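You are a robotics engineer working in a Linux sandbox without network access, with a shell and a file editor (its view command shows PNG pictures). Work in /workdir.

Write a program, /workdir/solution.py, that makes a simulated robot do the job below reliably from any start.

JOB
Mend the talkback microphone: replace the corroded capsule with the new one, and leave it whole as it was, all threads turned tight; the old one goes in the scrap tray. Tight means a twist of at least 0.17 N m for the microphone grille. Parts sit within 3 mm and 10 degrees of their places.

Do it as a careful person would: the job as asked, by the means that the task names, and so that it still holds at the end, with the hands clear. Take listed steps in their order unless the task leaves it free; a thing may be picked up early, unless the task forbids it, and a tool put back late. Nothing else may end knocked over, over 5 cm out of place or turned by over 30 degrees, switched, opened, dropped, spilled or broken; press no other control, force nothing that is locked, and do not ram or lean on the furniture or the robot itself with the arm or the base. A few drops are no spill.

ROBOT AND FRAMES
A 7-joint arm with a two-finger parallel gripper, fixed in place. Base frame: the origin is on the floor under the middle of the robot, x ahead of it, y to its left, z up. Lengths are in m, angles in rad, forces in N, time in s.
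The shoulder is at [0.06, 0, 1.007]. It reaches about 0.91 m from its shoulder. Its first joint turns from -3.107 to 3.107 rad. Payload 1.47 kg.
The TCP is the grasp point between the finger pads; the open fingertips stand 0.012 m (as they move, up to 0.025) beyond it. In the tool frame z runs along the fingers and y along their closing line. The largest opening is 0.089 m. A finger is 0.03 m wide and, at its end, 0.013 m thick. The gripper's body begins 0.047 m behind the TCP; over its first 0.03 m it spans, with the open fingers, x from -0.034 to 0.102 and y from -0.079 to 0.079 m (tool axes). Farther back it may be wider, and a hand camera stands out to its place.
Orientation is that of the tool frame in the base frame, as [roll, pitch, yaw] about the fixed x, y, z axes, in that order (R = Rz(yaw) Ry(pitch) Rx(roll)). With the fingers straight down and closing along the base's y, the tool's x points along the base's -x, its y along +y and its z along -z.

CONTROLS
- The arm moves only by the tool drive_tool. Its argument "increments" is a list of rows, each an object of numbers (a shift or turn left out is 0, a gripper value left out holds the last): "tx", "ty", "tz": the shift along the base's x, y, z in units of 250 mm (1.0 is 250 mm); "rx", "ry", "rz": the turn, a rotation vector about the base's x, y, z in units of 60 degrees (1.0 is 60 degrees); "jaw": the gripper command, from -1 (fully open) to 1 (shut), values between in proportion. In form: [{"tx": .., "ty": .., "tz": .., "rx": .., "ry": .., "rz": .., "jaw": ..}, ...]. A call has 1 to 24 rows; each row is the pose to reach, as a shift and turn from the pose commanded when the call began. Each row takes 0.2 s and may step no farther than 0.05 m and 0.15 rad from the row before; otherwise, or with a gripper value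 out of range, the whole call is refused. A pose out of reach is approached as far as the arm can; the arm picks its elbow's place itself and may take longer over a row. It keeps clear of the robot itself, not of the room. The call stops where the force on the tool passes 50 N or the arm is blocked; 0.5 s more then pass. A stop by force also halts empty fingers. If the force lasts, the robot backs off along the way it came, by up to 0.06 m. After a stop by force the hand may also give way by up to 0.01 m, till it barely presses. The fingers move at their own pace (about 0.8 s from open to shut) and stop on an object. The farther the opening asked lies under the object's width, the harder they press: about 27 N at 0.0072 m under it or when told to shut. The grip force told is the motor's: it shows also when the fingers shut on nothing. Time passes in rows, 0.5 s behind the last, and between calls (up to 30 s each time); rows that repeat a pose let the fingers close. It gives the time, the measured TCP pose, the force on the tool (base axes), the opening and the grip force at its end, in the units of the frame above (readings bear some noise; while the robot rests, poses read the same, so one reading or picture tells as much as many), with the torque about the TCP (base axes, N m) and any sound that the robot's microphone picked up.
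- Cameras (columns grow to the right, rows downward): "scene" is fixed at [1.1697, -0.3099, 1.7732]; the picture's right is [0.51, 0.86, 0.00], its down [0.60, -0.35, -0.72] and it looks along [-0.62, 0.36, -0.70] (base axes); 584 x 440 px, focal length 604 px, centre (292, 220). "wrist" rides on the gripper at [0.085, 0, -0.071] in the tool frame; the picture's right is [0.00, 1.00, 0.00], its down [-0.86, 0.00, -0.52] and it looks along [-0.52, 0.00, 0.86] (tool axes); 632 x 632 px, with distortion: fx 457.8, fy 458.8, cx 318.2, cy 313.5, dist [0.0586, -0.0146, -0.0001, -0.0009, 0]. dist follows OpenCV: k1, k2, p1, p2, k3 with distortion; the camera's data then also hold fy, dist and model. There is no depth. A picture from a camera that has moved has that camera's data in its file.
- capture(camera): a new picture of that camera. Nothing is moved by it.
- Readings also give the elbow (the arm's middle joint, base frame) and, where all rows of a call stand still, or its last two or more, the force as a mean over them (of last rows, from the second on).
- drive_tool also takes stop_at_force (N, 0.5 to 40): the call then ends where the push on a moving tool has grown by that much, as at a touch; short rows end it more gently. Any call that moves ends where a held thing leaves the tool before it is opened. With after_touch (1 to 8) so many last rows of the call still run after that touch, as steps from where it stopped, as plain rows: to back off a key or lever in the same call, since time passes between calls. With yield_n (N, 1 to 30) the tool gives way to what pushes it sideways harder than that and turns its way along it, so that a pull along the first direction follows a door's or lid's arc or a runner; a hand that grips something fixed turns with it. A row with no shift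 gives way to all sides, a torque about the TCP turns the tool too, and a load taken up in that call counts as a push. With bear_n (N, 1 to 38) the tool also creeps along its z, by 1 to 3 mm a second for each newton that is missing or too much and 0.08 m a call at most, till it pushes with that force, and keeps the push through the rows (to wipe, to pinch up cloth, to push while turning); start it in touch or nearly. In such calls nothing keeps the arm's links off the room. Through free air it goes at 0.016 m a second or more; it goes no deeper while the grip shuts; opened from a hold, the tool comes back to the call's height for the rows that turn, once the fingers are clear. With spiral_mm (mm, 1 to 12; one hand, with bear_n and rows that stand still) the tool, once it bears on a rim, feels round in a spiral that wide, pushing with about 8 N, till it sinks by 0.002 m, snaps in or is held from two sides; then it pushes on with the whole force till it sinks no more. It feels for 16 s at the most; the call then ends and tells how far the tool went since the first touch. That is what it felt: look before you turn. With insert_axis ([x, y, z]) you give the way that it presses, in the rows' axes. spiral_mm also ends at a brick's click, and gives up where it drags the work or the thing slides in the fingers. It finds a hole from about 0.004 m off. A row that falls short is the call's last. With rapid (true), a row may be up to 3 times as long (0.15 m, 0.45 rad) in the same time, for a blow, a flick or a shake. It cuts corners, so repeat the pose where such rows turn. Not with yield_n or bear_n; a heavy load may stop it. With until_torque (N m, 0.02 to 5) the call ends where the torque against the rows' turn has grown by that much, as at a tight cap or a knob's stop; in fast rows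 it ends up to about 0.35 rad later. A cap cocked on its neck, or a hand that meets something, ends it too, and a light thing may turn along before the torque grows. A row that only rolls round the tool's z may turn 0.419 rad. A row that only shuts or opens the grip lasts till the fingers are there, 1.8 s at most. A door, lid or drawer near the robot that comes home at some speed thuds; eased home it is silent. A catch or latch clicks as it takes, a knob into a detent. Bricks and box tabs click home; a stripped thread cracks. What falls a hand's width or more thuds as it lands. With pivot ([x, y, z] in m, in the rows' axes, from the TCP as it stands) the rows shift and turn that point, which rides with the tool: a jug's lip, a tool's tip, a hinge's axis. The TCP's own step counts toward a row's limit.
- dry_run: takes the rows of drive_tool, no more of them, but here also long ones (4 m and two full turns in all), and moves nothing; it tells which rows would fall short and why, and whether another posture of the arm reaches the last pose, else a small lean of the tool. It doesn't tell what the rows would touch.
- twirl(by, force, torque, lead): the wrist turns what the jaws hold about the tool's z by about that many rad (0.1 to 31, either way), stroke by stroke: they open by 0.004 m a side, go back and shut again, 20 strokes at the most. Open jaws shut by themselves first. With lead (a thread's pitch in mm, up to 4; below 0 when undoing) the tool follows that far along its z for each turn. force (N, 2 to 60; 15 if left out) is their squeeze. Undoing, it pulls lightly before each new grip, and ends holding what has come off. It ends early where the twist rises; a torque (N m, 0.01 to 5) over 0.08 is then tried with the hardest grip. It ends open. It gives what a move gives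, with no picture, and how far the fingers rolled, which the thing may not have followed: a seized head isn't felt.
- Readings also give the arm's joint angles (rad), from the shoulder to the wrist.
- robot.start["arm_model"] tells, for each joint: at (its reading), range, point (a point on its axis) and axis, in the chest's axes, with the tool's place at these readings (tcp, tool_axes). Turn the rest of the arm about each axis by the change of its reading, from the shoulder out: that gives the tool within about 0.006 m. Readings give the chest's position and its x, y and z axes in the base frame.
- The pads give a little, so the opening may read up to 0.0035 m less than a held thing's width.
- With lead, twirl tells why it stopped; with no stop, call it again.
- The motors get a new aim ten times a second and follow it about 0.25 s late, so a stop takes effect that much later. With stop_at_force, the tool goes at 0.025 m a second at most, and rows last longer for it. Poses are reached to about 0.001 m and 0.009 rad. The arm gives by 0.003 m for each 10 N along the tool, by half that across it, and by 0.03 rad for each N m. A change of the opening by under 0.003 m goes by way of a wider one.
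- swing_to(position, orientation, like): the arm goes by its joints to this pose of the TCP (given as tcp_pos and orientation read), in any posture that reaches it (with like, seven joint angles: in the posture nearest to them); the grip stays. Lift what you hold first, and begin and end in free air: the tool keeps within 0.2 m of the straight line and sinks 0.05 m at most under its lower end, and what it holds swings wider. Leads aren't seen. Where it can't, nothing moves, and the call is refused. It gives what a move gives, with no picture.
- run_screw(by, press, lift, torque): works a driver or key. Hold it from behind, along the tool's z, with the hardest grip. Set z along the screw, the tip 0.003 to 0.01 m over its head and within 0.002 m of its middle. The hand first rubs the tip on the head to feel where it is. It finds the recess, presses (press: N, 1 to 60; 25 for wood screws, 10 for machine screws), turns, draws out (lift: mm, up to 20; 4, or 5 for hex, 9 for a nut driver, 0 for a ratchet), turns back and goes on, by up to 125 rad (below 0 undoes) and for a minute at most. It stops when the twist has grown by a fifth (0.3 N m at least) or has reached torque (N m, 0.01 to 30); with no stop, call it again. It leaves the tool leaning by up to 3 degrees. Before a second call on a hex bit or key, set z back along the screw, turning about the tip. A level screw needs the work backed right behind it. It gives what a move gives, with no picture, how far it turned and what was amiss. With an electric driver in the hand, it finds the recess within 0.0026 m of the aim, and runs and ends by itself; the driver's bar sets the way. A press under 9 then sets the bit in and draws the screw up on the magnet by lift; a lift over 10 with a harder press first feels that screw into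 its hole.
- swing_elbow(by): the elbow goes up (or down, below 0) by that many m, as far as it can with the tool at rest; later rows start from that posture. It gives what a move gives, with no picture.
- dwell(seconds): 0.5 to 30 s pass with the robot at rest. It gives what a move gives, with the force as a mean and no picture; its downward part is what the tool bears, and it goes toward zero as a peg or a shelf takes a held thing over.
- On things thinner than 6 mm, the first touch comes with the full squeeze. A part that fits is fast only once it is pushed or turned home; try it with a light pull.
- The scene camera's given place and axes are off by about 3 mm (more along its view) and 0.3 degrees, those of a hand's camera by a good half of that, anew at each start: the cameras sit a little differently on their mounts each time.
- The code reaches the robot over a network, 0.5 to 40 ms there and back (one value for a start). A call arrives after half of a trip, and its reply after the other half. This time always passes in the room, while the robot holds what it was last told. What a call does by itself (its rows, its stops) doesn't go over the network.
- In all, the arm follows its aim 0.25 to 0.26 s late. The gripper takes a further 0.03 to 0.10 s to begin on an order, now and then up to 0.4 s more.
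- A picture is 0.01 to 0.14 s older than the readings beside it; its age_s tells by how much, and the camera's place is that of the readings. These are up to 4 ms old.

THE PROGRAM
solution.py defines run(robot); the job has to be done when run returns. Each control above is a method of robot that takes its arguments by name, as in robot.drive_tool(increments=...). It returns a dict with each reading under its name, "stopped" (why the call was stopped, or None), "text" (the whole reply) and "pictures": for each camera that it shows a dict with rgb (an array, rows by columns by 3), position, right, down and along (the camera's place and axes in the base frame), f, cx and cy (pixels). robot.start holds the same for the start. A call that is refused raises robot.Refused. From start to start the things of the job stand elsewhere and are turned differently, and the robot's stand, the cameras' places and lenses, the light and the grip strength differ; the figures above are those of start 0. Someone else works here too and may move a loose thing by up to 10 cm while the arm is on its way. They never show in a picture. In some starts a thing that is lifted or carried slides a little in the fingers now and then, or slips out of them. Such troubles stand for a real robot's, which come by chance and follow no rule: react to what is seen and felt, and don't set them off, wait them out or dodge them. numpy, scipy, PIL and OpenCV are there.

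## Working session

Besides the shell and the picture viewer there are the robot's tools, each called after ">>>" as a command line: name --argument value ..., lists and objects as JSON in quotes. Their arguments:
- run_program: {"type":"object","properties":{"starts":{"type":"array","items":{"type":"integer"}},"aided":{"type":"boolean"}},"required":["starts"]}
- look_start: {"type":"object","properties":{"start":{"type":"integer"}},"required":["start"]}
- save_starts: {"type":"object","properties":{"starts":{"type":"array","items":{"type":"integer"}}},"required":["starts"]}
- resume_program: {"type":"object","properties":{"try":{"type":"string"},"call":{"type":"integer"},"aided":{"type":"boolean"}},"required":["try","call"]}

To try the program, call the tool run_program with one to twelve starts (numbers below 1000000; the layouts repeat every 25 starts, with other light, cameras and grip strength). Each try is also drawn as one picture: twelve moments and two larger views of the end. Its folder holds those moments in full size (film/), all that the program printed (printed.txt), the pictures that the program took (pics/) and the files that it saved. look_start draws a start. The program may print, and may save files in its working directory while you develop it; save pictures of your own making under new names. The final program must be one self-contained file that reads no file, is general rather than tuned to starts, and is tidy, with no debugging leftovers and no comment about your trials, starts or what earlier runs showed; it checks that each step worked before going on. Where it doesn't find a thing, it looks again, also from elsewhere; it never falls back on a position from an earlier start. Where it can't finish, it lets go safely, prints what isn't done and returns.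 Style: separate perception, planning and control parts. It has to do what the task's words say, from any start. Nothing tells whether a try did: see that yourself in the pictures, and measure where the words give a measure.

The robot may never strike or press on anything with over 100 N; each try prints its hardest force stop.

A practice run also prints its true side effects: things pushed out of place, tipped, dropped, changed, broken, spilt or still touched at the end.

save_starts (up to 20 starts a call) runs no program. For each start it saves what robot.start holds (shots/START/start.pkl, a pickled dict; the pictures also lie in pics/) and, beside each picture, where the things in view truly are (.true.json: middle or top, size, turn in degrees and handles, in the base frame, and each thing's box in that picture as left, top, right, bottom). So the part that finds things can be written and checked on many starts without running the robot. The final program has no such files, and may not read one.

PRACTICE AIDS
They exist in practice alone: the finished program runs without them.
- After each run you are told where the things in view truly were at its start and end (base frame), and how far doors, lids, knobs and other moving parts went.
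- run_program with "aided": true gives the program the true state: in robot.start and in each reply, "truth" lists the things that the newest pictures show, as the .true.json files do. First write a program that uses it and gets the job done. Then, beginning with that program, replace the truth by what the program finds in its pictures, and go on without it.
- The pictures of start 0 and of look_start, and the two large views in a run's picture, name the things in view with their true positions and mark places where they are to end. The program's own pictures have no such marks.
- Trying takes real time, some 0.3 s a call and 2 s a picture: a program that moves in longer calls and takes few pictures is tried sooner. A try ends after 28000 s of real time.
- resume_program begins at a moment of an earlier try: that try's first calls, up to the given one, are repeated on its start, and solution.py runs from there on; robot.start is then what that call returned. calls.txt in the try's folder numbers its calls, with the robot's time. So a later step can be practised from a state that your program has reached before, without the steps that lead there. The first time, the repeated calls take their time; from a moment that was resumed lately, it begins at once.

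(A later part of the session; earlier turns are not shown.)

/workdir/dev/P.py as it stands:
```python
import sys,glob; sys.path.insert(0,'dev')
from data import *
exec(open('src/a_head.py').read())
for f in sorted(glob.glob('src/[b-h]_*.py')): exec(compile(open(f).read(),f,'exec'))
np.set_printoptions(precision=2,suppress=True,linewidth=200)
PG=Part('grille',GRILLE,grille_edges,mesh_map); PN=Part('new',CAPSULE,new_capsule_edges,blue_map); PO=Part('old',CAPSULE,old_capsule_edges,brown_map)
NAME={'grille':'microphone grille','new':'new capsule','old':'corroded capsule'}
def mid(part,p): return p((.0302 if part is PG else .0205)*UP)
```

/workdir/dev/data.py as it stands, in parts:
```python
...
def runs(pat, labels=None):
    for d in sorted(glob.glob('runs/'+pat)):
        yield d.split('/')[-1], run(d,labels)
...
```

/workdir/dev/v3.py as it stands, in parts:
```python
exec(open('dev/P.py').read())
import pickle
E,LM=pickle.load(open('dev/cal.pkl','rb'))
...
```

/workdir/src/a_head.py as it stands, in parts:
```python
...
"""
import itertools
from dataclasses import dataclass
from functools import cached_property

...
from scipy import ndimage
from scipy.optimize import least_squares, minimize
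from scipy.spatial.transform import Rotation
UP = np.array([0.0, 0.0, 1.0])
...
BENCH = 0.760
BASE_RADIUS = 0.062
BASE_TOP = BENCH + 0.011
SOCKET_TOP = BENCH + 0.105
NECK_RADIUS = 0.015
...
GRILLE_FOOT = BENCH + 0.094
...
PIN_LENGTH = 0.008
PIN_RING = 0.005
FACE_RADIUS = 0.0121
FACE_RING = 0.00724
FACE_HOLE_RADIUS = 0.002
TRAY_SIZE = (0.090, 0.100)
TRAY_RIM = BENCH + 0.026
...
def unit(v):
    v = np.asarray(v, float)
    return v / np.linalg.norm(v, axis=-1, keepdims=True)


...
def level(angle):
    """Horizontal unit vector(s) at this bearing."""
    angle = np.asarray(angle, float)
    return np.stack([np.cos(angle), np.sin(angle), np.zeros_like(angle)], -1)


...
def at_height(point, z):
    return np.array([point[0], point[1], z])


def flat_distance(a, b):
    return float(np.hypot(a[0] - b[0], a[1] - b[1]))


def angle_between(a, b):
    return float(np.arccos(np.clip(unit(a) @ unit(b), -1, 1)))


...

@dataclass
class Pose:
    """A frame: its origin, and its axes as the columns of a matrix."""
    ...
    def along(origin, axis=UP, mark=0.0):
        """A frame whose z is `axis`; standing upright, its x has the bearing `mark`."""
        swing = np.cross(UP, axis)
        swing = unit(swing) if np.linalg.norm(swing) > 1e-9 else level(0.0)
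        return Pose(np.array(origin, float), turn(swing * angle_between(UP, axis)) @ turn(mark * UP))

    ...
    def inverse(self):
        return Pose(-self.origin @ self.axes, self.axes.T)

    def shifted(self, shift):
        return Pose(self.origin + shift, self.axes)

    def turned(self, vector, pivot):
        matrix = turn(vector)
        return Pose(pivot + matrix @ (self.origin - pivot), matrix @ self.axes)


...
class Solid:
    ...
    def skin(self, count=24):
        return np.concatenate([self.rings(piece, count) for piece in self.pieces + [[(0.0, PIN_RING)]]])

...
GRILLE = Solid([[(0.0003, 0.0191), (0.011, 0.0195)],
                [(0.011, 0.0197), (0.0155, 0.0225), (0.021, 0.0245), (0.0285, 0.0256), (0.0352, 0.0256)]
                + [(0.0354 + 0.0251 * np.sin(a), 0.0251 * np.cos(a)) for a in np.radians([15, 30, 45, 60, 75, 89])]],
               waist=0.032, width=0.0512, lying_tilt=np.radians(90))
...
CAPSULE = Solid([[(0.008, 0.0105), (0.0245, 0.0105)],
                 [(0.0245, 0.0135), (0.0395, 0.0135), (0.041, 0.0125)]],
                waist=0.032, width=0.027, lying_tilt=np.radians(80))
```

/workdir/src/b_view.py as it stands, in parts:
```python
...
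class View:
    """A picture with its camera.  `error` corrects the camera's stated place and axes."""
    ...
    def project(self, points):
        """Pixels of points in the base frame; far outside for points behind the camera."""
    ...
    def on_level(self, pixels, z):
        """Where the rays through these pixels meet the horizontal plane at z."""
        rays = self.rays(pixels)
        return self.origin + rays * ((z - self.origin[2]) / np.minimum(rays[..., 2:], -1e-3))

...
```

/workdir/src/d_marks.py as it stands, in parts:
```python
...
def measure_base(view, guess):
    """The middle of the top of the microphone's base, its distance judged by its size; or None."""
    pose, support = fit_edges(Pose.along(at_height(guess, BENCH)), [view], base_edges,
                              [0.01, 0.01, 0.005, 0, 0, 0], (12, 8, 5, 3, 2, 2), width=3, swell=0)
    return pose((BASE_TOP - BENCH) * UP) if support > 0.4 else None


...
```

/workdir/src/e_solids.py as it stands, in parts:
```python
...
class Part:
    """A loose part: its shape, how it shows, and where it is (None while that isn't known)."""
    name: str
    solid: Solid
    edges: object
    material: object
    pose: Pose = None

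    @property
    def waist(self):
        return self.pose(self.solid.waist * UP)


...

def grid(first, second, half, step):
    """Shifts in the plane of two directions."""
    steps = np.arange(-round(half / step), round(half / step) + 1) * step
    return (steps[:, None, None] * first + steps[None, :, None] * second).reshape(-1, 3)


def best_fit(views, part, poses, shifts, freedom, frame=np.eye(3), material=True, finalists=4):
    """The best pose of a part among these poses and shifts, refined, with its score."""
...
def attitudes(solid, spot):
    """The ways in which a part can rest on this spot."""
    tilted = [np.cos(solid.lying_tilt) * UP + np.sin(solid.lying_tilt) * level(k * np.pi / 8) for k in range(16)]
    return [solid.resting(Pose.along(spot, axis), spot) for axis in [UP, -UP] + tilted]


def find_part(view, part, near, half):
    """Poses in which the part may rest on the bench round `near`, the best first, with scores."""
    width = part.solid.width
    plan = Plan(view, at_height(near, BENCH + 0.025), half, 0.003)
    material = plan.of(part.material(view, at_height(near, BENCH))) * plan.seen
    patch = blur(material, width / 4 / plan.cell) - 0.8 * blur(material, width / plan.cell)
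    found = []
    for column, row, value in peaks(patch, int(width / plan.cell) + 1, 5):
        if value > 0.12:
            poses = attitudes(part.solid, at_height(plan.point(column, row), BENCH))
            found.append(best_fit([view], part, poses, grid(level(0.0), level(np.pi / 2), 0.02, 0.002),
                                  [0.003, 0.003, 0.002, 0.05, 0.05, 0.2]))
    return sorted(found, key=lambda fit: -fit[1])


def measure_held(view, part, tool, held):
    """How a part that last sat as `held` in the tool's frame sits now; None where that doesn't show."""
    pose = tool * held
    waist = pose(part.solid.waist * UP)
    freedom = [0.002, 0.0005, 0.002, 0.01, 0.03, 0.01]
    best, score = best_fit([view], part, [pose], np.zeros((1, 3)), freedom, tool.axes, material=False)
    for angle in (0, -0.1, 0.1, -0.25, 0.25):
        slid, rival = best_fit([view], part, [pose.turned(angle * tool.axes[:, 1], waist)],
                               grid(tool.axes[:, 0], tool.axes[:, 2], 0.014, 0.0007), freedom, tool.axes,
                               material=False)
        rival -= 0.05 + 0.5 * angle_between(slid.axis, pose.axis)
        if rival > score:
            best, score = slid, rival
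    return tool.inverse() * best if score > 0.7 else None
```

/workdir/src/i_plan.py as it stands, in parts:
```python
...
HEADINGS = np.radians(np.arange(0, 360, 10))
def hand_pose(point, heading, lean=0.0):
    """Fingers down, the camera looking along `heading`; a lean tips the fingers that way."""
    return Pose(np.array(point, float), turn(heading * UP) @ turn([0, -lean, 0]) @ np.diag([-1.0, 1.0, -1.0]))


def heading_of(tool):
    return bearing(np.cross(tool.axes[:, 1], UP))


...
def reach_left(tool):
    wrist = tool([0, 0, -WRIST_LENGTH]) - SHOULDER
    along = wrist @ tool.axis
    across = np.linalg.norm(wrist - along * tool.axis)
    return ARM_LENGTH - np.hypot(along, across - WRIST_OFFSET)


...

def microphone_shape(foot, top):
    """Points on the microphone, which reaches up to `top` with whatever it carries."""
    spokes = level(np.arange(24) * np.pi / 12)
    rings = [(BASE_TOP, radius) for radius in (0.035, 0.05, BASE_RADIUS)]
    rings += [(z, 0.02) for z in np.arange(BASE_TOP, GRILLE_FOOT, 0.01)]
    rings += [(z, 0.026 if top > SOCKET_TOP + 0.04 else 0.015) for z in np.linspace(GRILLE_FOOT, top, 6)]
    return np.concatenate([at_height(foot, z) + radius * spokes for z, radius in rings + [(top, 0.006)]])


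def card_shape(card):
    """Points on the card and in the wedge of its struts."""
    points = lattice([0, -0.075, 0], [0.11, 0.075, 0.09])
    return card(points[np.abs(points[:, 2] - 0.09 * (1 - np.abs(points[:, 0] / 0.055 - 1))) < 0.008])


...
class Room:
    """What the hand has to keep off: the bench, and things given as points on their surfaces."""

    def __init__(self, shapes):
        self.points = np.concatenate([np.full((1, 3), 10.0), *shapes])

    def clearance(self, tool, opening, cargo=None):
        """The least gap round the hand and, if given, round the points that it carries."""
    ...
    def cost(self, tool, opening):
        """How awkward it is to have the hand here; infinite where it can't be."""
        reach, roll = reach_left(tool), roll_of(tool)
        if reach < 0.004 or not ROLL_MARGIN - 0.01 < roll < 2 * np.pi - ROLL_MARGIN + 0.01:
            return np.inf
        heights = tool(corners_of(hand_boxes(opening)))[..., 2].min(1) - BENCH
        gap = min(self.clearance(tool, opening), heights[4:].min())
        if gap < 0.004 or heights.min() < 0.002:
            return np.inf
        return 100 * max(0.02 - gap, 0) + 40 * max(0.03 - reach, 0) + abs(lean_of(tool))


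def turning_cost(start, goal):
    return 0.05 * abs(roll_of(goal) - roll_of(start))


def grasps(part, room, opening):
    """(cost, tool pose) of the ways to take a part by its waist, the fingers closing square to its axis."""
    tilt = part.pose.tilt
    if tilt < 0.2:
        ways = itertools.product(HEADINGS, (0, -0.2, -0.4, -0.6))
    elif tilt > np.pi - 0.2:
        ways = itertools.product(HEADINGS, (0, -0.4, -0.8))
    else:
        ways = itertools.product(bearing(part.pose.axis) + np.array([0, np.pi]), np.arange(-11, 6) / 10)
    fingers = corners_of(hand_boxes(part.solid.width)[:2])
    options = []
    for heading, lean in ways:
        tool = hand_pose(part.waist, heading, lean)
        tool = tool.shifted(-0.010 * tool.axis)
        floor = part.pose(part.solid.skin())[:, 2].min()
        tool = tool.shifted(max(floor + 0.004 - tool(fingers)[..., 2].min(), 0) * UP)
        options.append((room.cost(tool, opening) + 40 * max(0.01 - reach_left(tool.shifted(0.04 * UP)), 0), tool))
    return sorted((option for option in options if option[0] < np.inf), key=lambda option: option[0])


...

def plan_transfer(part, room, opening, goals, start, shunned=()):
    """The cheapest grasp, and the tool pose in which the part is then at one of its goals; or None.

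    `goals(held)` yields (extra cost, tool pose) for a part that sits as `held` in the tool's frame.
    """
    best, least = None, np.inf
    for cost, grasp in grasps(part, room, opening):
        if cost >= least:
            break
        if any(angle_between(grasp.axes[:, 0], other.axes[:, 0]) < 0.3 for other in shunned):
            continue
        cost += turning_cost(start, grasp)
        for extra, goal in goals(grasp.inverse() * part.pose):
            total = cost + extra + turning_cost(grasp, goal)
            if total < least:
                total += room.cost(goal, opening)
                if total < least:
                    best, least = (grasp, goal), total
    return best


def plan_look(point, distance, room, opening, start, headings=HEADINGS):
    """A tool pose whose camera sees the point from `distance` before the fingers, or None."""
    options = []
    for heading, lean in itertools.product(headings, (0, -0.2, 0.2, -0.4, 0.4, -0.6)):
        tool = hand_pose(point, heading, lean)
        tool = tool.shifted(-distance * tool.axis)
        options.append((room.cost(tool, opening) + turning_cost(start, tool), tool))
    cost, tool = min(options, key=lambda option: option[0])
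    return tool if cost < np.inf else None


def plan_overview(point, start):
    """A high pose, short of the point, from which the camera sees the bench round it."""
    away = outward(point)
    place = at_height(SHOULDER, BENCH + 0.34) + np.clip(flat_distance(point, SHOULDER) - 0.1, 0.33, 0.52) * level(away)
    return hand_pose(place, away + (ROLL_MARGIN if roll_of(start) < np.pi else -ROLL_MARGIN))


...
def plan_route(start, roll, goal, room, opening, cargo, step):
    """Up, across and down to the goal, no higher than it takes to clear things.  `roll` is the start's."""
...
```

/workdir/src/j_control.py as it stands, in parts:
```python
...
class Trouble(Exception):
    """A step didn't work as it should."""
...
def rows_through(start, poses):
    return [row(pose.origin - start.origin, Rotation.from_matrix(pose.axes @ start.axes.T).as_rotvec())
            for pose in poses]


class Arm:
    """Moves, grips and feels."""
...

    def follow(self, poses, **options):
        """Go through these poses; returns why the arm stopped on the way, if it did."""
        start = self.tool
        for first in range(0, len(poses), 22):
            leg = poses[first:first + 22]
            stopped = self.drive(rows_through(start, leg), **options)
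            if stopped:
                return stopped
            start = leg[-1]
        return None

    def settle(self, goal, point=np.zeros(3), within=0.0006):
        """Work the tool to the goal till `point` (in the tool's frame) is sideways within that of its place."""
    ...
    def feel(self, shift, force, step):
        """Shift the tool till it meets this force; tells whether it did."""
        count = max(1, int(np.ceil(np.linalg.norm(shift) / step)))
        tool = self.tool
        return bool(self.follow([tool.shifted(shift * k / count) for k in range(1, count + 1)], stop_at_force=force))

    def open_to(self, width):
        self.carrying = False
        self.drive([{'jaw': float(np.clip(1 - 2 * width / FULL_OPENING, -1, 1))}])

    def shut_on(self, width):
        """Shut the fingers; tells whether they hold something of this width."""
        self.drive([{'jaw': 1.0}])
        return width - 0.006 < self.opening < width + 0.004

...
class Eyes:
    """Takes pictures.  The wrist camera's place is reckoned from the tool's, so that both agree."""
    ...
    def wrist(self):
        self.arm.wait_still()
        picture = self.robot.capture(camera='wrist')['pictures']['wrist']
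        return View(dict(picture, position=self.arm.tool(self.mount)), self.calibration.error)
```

```bash
cd /workdir; python3 - <<'E'
import re
p='src/i_plan.py'; s=open(p).read()
old=s[s.index('def microphone_shape'):s.index('def card_shape')]
new='''def microphone_shape(foot):
    """Points on the bare microphone."""
    rings = [(BASE_TOP, radius) for radius in (0.035, 0.05, BASE_RADIUS)]
    rings += [(z, 0.02) for z in np.arange(BASE_TOP, GRILLE_FOOT, 0.01)]
    rings += [(SOCKET_TOP, radius) for radius in (0.006, NECK_RADIUS)]
    return np.concatenate([at_height(foot, z) + radius * level(np.arange(24) * np.pi / 12) for z, radius in rings])


def block_shape(block):
    return np.concatenate([at_height(block, BLOCK_TOP) + radius * level(HEADINGS) for radius in (0.012, 0.022, 0.032)])


'''
s=s.replace(old,new)
s=s.replace('''    def __init__(self, shapes):
        self.points = np.concatenate([np.full((1, 3), 10.0), *shapes])
''','''    def __init__(self, shapes, barred):
        self.points = np.concatenate([np.full((1, 3), 10.0), *shapes])
        self.barred = barred
''')
s=s.replace('''            return np.inf
        heights = tool''','''            return np.inf
        if any(flat_distance(tool.origin, other.origin) < 0.02 and abs(tool.origin[2] - other.origin[2]) < 0.06
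               and np.abs(tool.axes - other.axes).max() < 0.3 for other in self.barred):
            return np.inf
        heights = tool''')
s=s.replace('''def turning_cost(''','''class World:
    """What is known of the bench and of the things on it."""

    def __init__(self):
        self.foot = self.socket = self.tray = self.card = self.block = self.bench = None
        self.grille = Part('grille', GRILLE, grille_edges, mesh_map)
        self.old = Part('corroded capsule', CAPSULE, old_capsule_edges, brown_map)
        self.new = Part('new capsule', CAPSULE, new_capsule_edges, blue_map)
        self.parts = (self.grille, self.old, self.new)
        self.barred = []

    def room(self, without=None):
        things = ((microphone_shape, self.foot), (tray_shape, self.tray), (block_shape, self.block),
                  (card_shape, self.card), (overhang_shape, self.card))
        shapes = [shape(place) for shape, place in things if place is not None]
        shapes += [part.pose(part.solid.skin()) for part in self.parts if part.pose and part is not without]
        return Room(shapes, self.barred)

    def mounted(self, part):
        """Whether the part sits on top of the microphone, fast or not."""
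        return bool(part.pose) and flat_distance(part.waist, self.foot) < 0.02 and part.waist[2] > SOCKET_TOP

    def scrapped(self, part):
        if not (part.pose and self.tray):
            return False
        x, y, z = np.abs(self.tray.inverse()(part.waist))
        return x < TRAY_SIZE[0] / 2 - 0.004 and y < TRAY_SIZE[1] / 2 - 0.004 and z < 0.045

    def move_microphone(self, foot):
        shift = at_height(foot, BENCH) - self.foot
        for part in filter(self.mounted, self.parts):
            part.pose = part.pose.shifted(shift)
        self.socket = self.socket and self.socket.shifted(shift)
        self.foot = self.foot + shift

    def rest_spots(self, without):
        things = [part.pose.origin for part in self.parts if part.pose and part is not without]
        things += [] if self.block is None else [self.block]
        things += [] if self.tray is None else [self.tray.origin]
        return rest_spots(self.bench, things, self.foot)


def turning_cost(''')
s=s.replace("def plan_transfer(part, room, opening, goals, start, shunned=()):","def plan_transfer(part, room, opening, goals, start):")
s=s.replace('''        if any(angle_between(grasp.axes[:, 0], other.axes[:, 0]) < 0.3 for other in shunned):
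            continue
''','')
old=s[s.index("        for extra, goal in goals(grasp.inverse() * part.pose):"):s.index("def plan_look")]
new='''        more, goal = cheapest(goals(grasp.inverse() * part.pose), room, opening, grasp, least - cost)
        if goal:
            best, least = (grasp, goal), cost + more
    return best


'''
s=s.replace(old,new)
s=s.replace('''def grasps(''','''def cheapest(options, room, opening, start, least=np.inf):
    """The best of these (extra cost, tool pose) and its whole cost; no pose if none is cheaper than `least`."""
    best = None
    for cost, tool in options:
        cost += turning_cost(start, tool)
        if cost < least:
            cost += room.cost(tool, opening)
            if cost < least:
                best, least = tool, cost
    return least, best


def grasps(''')
old=s[s.index("def plan_look"):s.index("def plan_overview")]
new='''def plan_look(point, distance, room, opening, start, headings):
    """A tool pose whose camera sees the point from `distance` before the fingers, or None."""
    tools = [hand_pose(point, heading, lean) for lean in (0, -0.2, 0.2, -0.4, 0.4, -0.6) for heading in headings]
    return cheapest([(0, tool.shifted(-distance * tool.axis)) for tool in tools], room, opening, start)[1]


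def plan_hover(over, room, opening, cargo):
    """A pose near `over` from which the camera sees past the held part to where it is to go."""
    ahead = over.shifted(0.033 * level(heading_of(over)))
    for lean in (0, 0.15, -0.15, 0.3, -0.3):
        tool = ahead.turned(-lean * ahead.axes[:, 1], over.origin)
        if reach_left(tool) > 0.004 and room.clearance(tool, opening, cargo) > 0.004:
            return tool
    return over


'''
s=s.replace(old,new)
open(p,'w').write(s)

p='src/a_head.py'; s=open(p).read()
s=s.replace("from scipy.optimize import least_squares, minimize","from scipy.optimize import least_squares")
s=s.replace("TRAY_SIZE =","BLOCK_TOP = BENCH + 0.014\nTRAY_SIZE =")
s=s.replace("import itertools\n","import itertools\nfrom collections import Counter\n")
open(p,'w').write(s)
p='src/e_solids.py'; s=open(p).read()
s=s.replace('''@dataclass
class Part:''','''@dataclass(eq=False)
class Part:''')
s=s.replace("    pose: Pose = None\n","    pose: Pose = None\n    last_seen: np.ndarray = None\n")
open(p,'w').write(s)
E
cat >> src/j_control.py <<'E'


class Hand:
    """Takes the tool about the room, and parts from place to place."""

    def __init__(self, robot, world):
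        self.arm = Arm(robot)
        self.eyes = Eyes(robot, self.arm)
        self.world = world
        self.part = self.held = None

    @property
    def cargo(self):
        return self.part and self.held(self.part.solid.skin())

    def bar(self, goal, reason):
        """Keep later plans away from a pose that the arm can't get to."""
        self.world.barred.append(goal)
        return Trouble(reason)

    def go(self, goal):
        """Travel to the goal; the last of the way down is felt."""
        arm = self.arm
        route = plan_route(arm.tool, arm.roll, goal, self.world.room(), arm.opening, self.cargo,
                           0.02 if self.part else 0.03)
        if route is None or not arm.can_follow(route):
            raise self.bar(goal, 'there is no clear way')
        felt = 0
        while felt < len(route) and flat_distance(route[-1 - felt].origin, goal.origin) < 1e-4 and \
                route[-1 - felt].origin[2] < BENCH + 0.17 and felt < 3:
            felt += 1
        split = len(route) - max(felt - 1, 0)
        stopped = arm.follow(route[:split]) or arm.follow(route[split:], stop_at_force=8)
        if stopped:
            raise self.bar(goal, f'the arm was stopped: {stopped}')

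    def look(self, point, distance, headings=HEADINGS):
        """A wrist picture of the point, taken from `distance` before the fingers."""
        goal = plan_look(point, distance, self.world.room(), self.arm.opening, self.arm.tool, headings)
        if goal is None:
            raise Trouble('there is no place to look from')
        self.go(goal)
        return self.eyes.wrist()

    def reach_down(self, grasp):
        """Lower the open fingers round a part."""
        arm = self.arm
        arm.settle(Pose(at_height(grasp.origin, arm.tool.origin[2]), grasp.axes), within=0.002)
        if arm.feel(grasp.origin - arm.tool.origin, 6, 0.005):
            raise self.bar(grasp, 'the fingers met something')
        arm.settle(grasp)

    def close_on(self, part):
        """Grip the part that stands between the fingers."""
        if not self.arm.shut_on(part.solid.width):
            raise Trouble(f'the fingers missed the {part.name}')
        self.take_over(part)

    def take_over(self, part):
        """From now on the gripped part goes with the tool, squared up between the pads."""
        seen = self.arm.tool.inverse() * part.pose
        waist = seen(part.solid.waist * UP)
        square = seen.turned(np.cross(seen.axis, unit(seen.axis * [1, 0, 1])), waist)
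        self.part, self.held = part, square.shifted([0, -waist[1], 0])
        self.arm.carrying = True
        part.pose = None

    def lift(self, height):
        """Raise the tool straight up, feeling for anything that holds it back."""
        if self.arm.feel(height * UP, 9, 0.005):
            raise Trouble('something holds the hand back')

    def let_go(self, gap=0.018):
        """Open the fingers round the held part, which stays where it is."""
        part, pose = self.part, self.arm.tool * self.held
        self.arm.open_to(part.solid.width + gap)
        part.pose, part.last_seen = pose, pose.origin
        self.part = self.held = None

    def set_down(self, goal):
        """Lower the held part till it stands, let go and rise."""
        arm = self.arm
        self.go(goal.shifted(0.025 * UP))
        arm.settle(goal.shifted(0.015 * UP), within=0.001)
        if not arm.feel(-0.025 * UP, 3, 0.002):
            raise self.bar(goal, 'there is nothing to stand the part on')
        part = self.part
        self.let_go()
        self.lift(0.05)
        return part

    def lose(self):
        self.part.last_seen = self.arm.tool.origin
        self.part = self.held = None

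    def back_off(self):
        """After trouble: let go of what is fixed, and rise clear."""
        arm = self.arm
        if not self.part and arm.opening < 0.07:
            arm.open_to(arm.opening + 0.015)
        rise = np.clip(BENCH + 0.19 - arm.tool.origin[2], 0, 0.06)
        if rise > 0.002:
            arm.feel(rise * UP, 12, 0.005)
E
python3 - <<'E'
p='/workdir/src/j_control.py'; s=open(p).read()
s=s.replace('''    def follow(self, poses, **options):''','''    def can_follow(self, poses):
        """Whether the joints allow this way."""
        rows, before = [], self.tool
        for pose in poses[::-(len(poses) // 24 + 1)][::-1]:
            rows.append(rows_through(self.tool, [pose])[0])
        try:
            return 'fall short' not in self.robot.dry_run(increments=rows)['text']
        except self.robot.Refused:
            return True

    def follow(self, poses, **options):''')
open(p,'w').write(s)
E
```

```text
(no output)
```

```bash
cd /workdir; python3 - <<'E'
p='src/e_solids.py'; s=open(p).read()
s=s.replace('''def grid(first, second, half, step):
    """Shifts in the plane of two directions."""''','''def grid(half, step, first=level(0.0), second=level(np.pi / 2)):
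    """Shifts in the plane of two directions."""''')
s=s.replace("grid(level(0.0), level(np.pi / 2), 0.02, 0.002)","grid(0.02, 0.002)")
s=s.replace("grid(tool.axes[:, 0], tool.axes[:, 2], 0.014, 0.0007)","grid(0.014, 0.0007, tool.axes[:, 0], tool.axes[:, 2])")
s=s.replace('''def measure_held(''','''def fit_resting(views, part, near):
    """The part from close pictures, lying or standing on the bench or on something low: (pose, score)."""
    shifts = np.concatenate([grid(0.02, 0.002) + z * UP for z in (0, 0.006, 0.012)])
    return best_fit(views, part, attitudes(part.solid, at_height(near, BENCH)), shifts,
                    [0.003, 0.003, 0.003, 0.08, 0.08, 0.2], finalists=8)


def fit_mounted(view, part, foot):
    """The part on top of the microphone, home or not: (pose, score)."""
    poses = [Pose.along(at_height(foot, part.home + rise)) for rise in np.arange(0, 0.0121, 0.002)]
    return best_fit([view], part, poses, np.zeros((1, 3)), [0.0004, 0.0004, 0.002, 0.005, 0.005, 0], finalists=3)


def fit_again(view, part):
    """The part close to its last pose; None where it has gone, or lies another way."""
    shifts = grid(0.012, 0.0015)
    pose, score = best_fit([view], part, [part.pose], shifts, [0.003, 0.003, 0.0005, 0.005, 0.005, 0.1])
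    spot = at_height(part.waist, part.pose(part.solid.skin())[:, 2].min())
    others = [other for other in attitudes(part.solid, spot) if angle_between(other.axis, pose.axis) > 0.8]
    rival = best_fit([view], part, others, shifts, [0.003, 0.003, 0.0005, 0.005, 0.005, 0.1])[1]
    return pose if score > max(SURE, rival - 0.1) else None


def measure_held(''')
s=s.replace("    material: object\n","    material: object\n    home: float\n")
s=s.replace('''"""A loose part: its shape, how it shows, and where it is (None while that isn't known)."""''','''"""A loose part: its shape, how it shows, the height of its foot when fitted, and its pose if that is known."""''')
s="\nSURE = 1.1\n\n"+s
open(p,'w').write(s)
p='src/a_head.py'; s=open(p).read()
s=s.replace("PIN_RING = 0.005\n","PIN_RING = 0.005\nCAPSULE_FOOT = SOCKET_TOP - PIN_LENGTH\n")
open(p,'w').write(s)
p='src/i_plan.py'; s=open(p).read()
s=s.replace("grille_edges, mesh_map)","grille_edges, mesh_map, GRILLE_FOOT)").replace("old_capsule_edges, brown_map)","old_capsule_edges, brown_map, CAPSULE_FOOT)").replace("new_capsule_edges, blue_map)","new_capsule_edges, blue_map, CAPSULE_FOOT)")
open(p,'w').write(s)
p='dev/P.py'; s=open(p).read()
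s=s.replace("mesh_map)","mesh_map,GRILLE_FOOT)").replace("blue_map)","blue_map,CAPSULE_FOOT)").replace("brown_map)","brown_map,CAPSULE_FOOT)").replace("[b-h]","[b-i]")
open(p,'w').write(s)
E
cat > dev/t_mounted.py <<'E'
exec(open('dev/v3.py').read().split("if __name__")[0])
from collections import defaultdict
D=defaultdict(list)
for i,(n,rs) in enumerate(runs('013*',['mic','old','socket','new_in_mic','end'])):
    for r in rs:
        v=View(r['pic'],E[i]); b=measure_base(v,np.array(r['T']['talkback microphone']['centre'])); foot=at_height(v.on_level(v.project(b),BASE_TOP),BENCH)
        for part in (PG,PO,PN):
            p,s=fit_mounted(v,part,foot); D[r['label'],part.name].append((s,1000*(p.origin[2]-part.home)))
for k,a in sorted(D.items()): a=np.array(a); print(k,len(a),np.percentile(a,[0,50,100],axis=0).T.ravel())
D=defaultdict(list)
for i,(n,rs) in enumerate(runs('013*',['grille_on_desk','tray_after','new'])):
    for r in rs:
        part={'g':PG,'n':PN,'t':PO}[r['label'][0]]; t=r['T'].get(NAME[part.name])
        if t is None: continue
        v=View(r['pic'],E[i]); part.pose=Pose.along(at_height(t['centre'],t['foot_top_z'][0])+[.004,-.003,0]); p=fit_again(v,part)
        D[part.name].append(-1 if p is None else 1000*np.linalg.norm(mid(part,p)-t['centre']))
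for k,a in D.items(): print(k,np.array(a))
E
python3 dev/t_mounted.py
```

```text
('end', 'grille') 10 [ 1.46  1.67  1.74 -0.18  0.13  0.71]
('end', 'new') 10 [ 0.45  0.56  0.61 -0.48 10.78 11.49]
('end', 'old') 10 [ 0.42  0.58  0.66  1.31 10.5  11.27]
('mic', 'grille') 36 [ 1.6   1.83  1.91 -0.34  0.18  0.7 ]
('mic', 'new') 36 [ 0.44  0.53  0.66  0.47 11.07 11.97]
('mic', 'old') 36 [ 0.45  0.57  0.67 -0.12 10.46 11.9 ]
('new_in_mic', 'grille') 10 [ 0.22  0.32  0.4  -1.49  3.69 11.52]
('new_in_mic', 'new') 10 [ 1.3   1.52  1.61 -0.12  0.47  1.05]
('new_in_mic', 'old') 10 [ 0.97  1.17  1.24 -0.32  0.17  0.82]
('old', 'grille') 11 [ 0.24  0.33  0.47 -1.01  6.48 10.41]
('old', 'new') 11 [ 0.88  1.02  1.18 -0.15  0.74  1.27]
('old', 'old') 11 [ 1.02  1.35  1.49 -0.59  0.64  1.16]
('socket', 'grille') 22 [ 0.17  0.3   0.5  -1.12 -0.46  6.53]
('socket', 'new') 22 [ 0.11  0.23  0.38 -1.52 11.6  13.22]
('socket', 'old') 22 [ 0.11  0.23  0.32 -1.33  0.95 12.72]
grille [0.69 0.76 0.5  0.71 1.26 0.68 0.97 1.28 0.86 0.46 0.72 0.59 2.6  0.66 1.42 0.26 0.37 0.16 0.95 0.98 0.89 1.24 0.88 0.5  0.73 0.41 0.71 0.83 1.67 0.59 0.52]
old [0.55 0.69 1.02 1.07 0.71 0.69 0.79 0.82 1.4  0.86 0.82]
new [0.5  1.11 0.84 0.56 0.54 0.4  0.7  0.63 0.83 2.24 0.63 0.49 0.64 0.48 0.52 0.49 1.13 0.34 0.62 0.71 1.06 1.86]
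```

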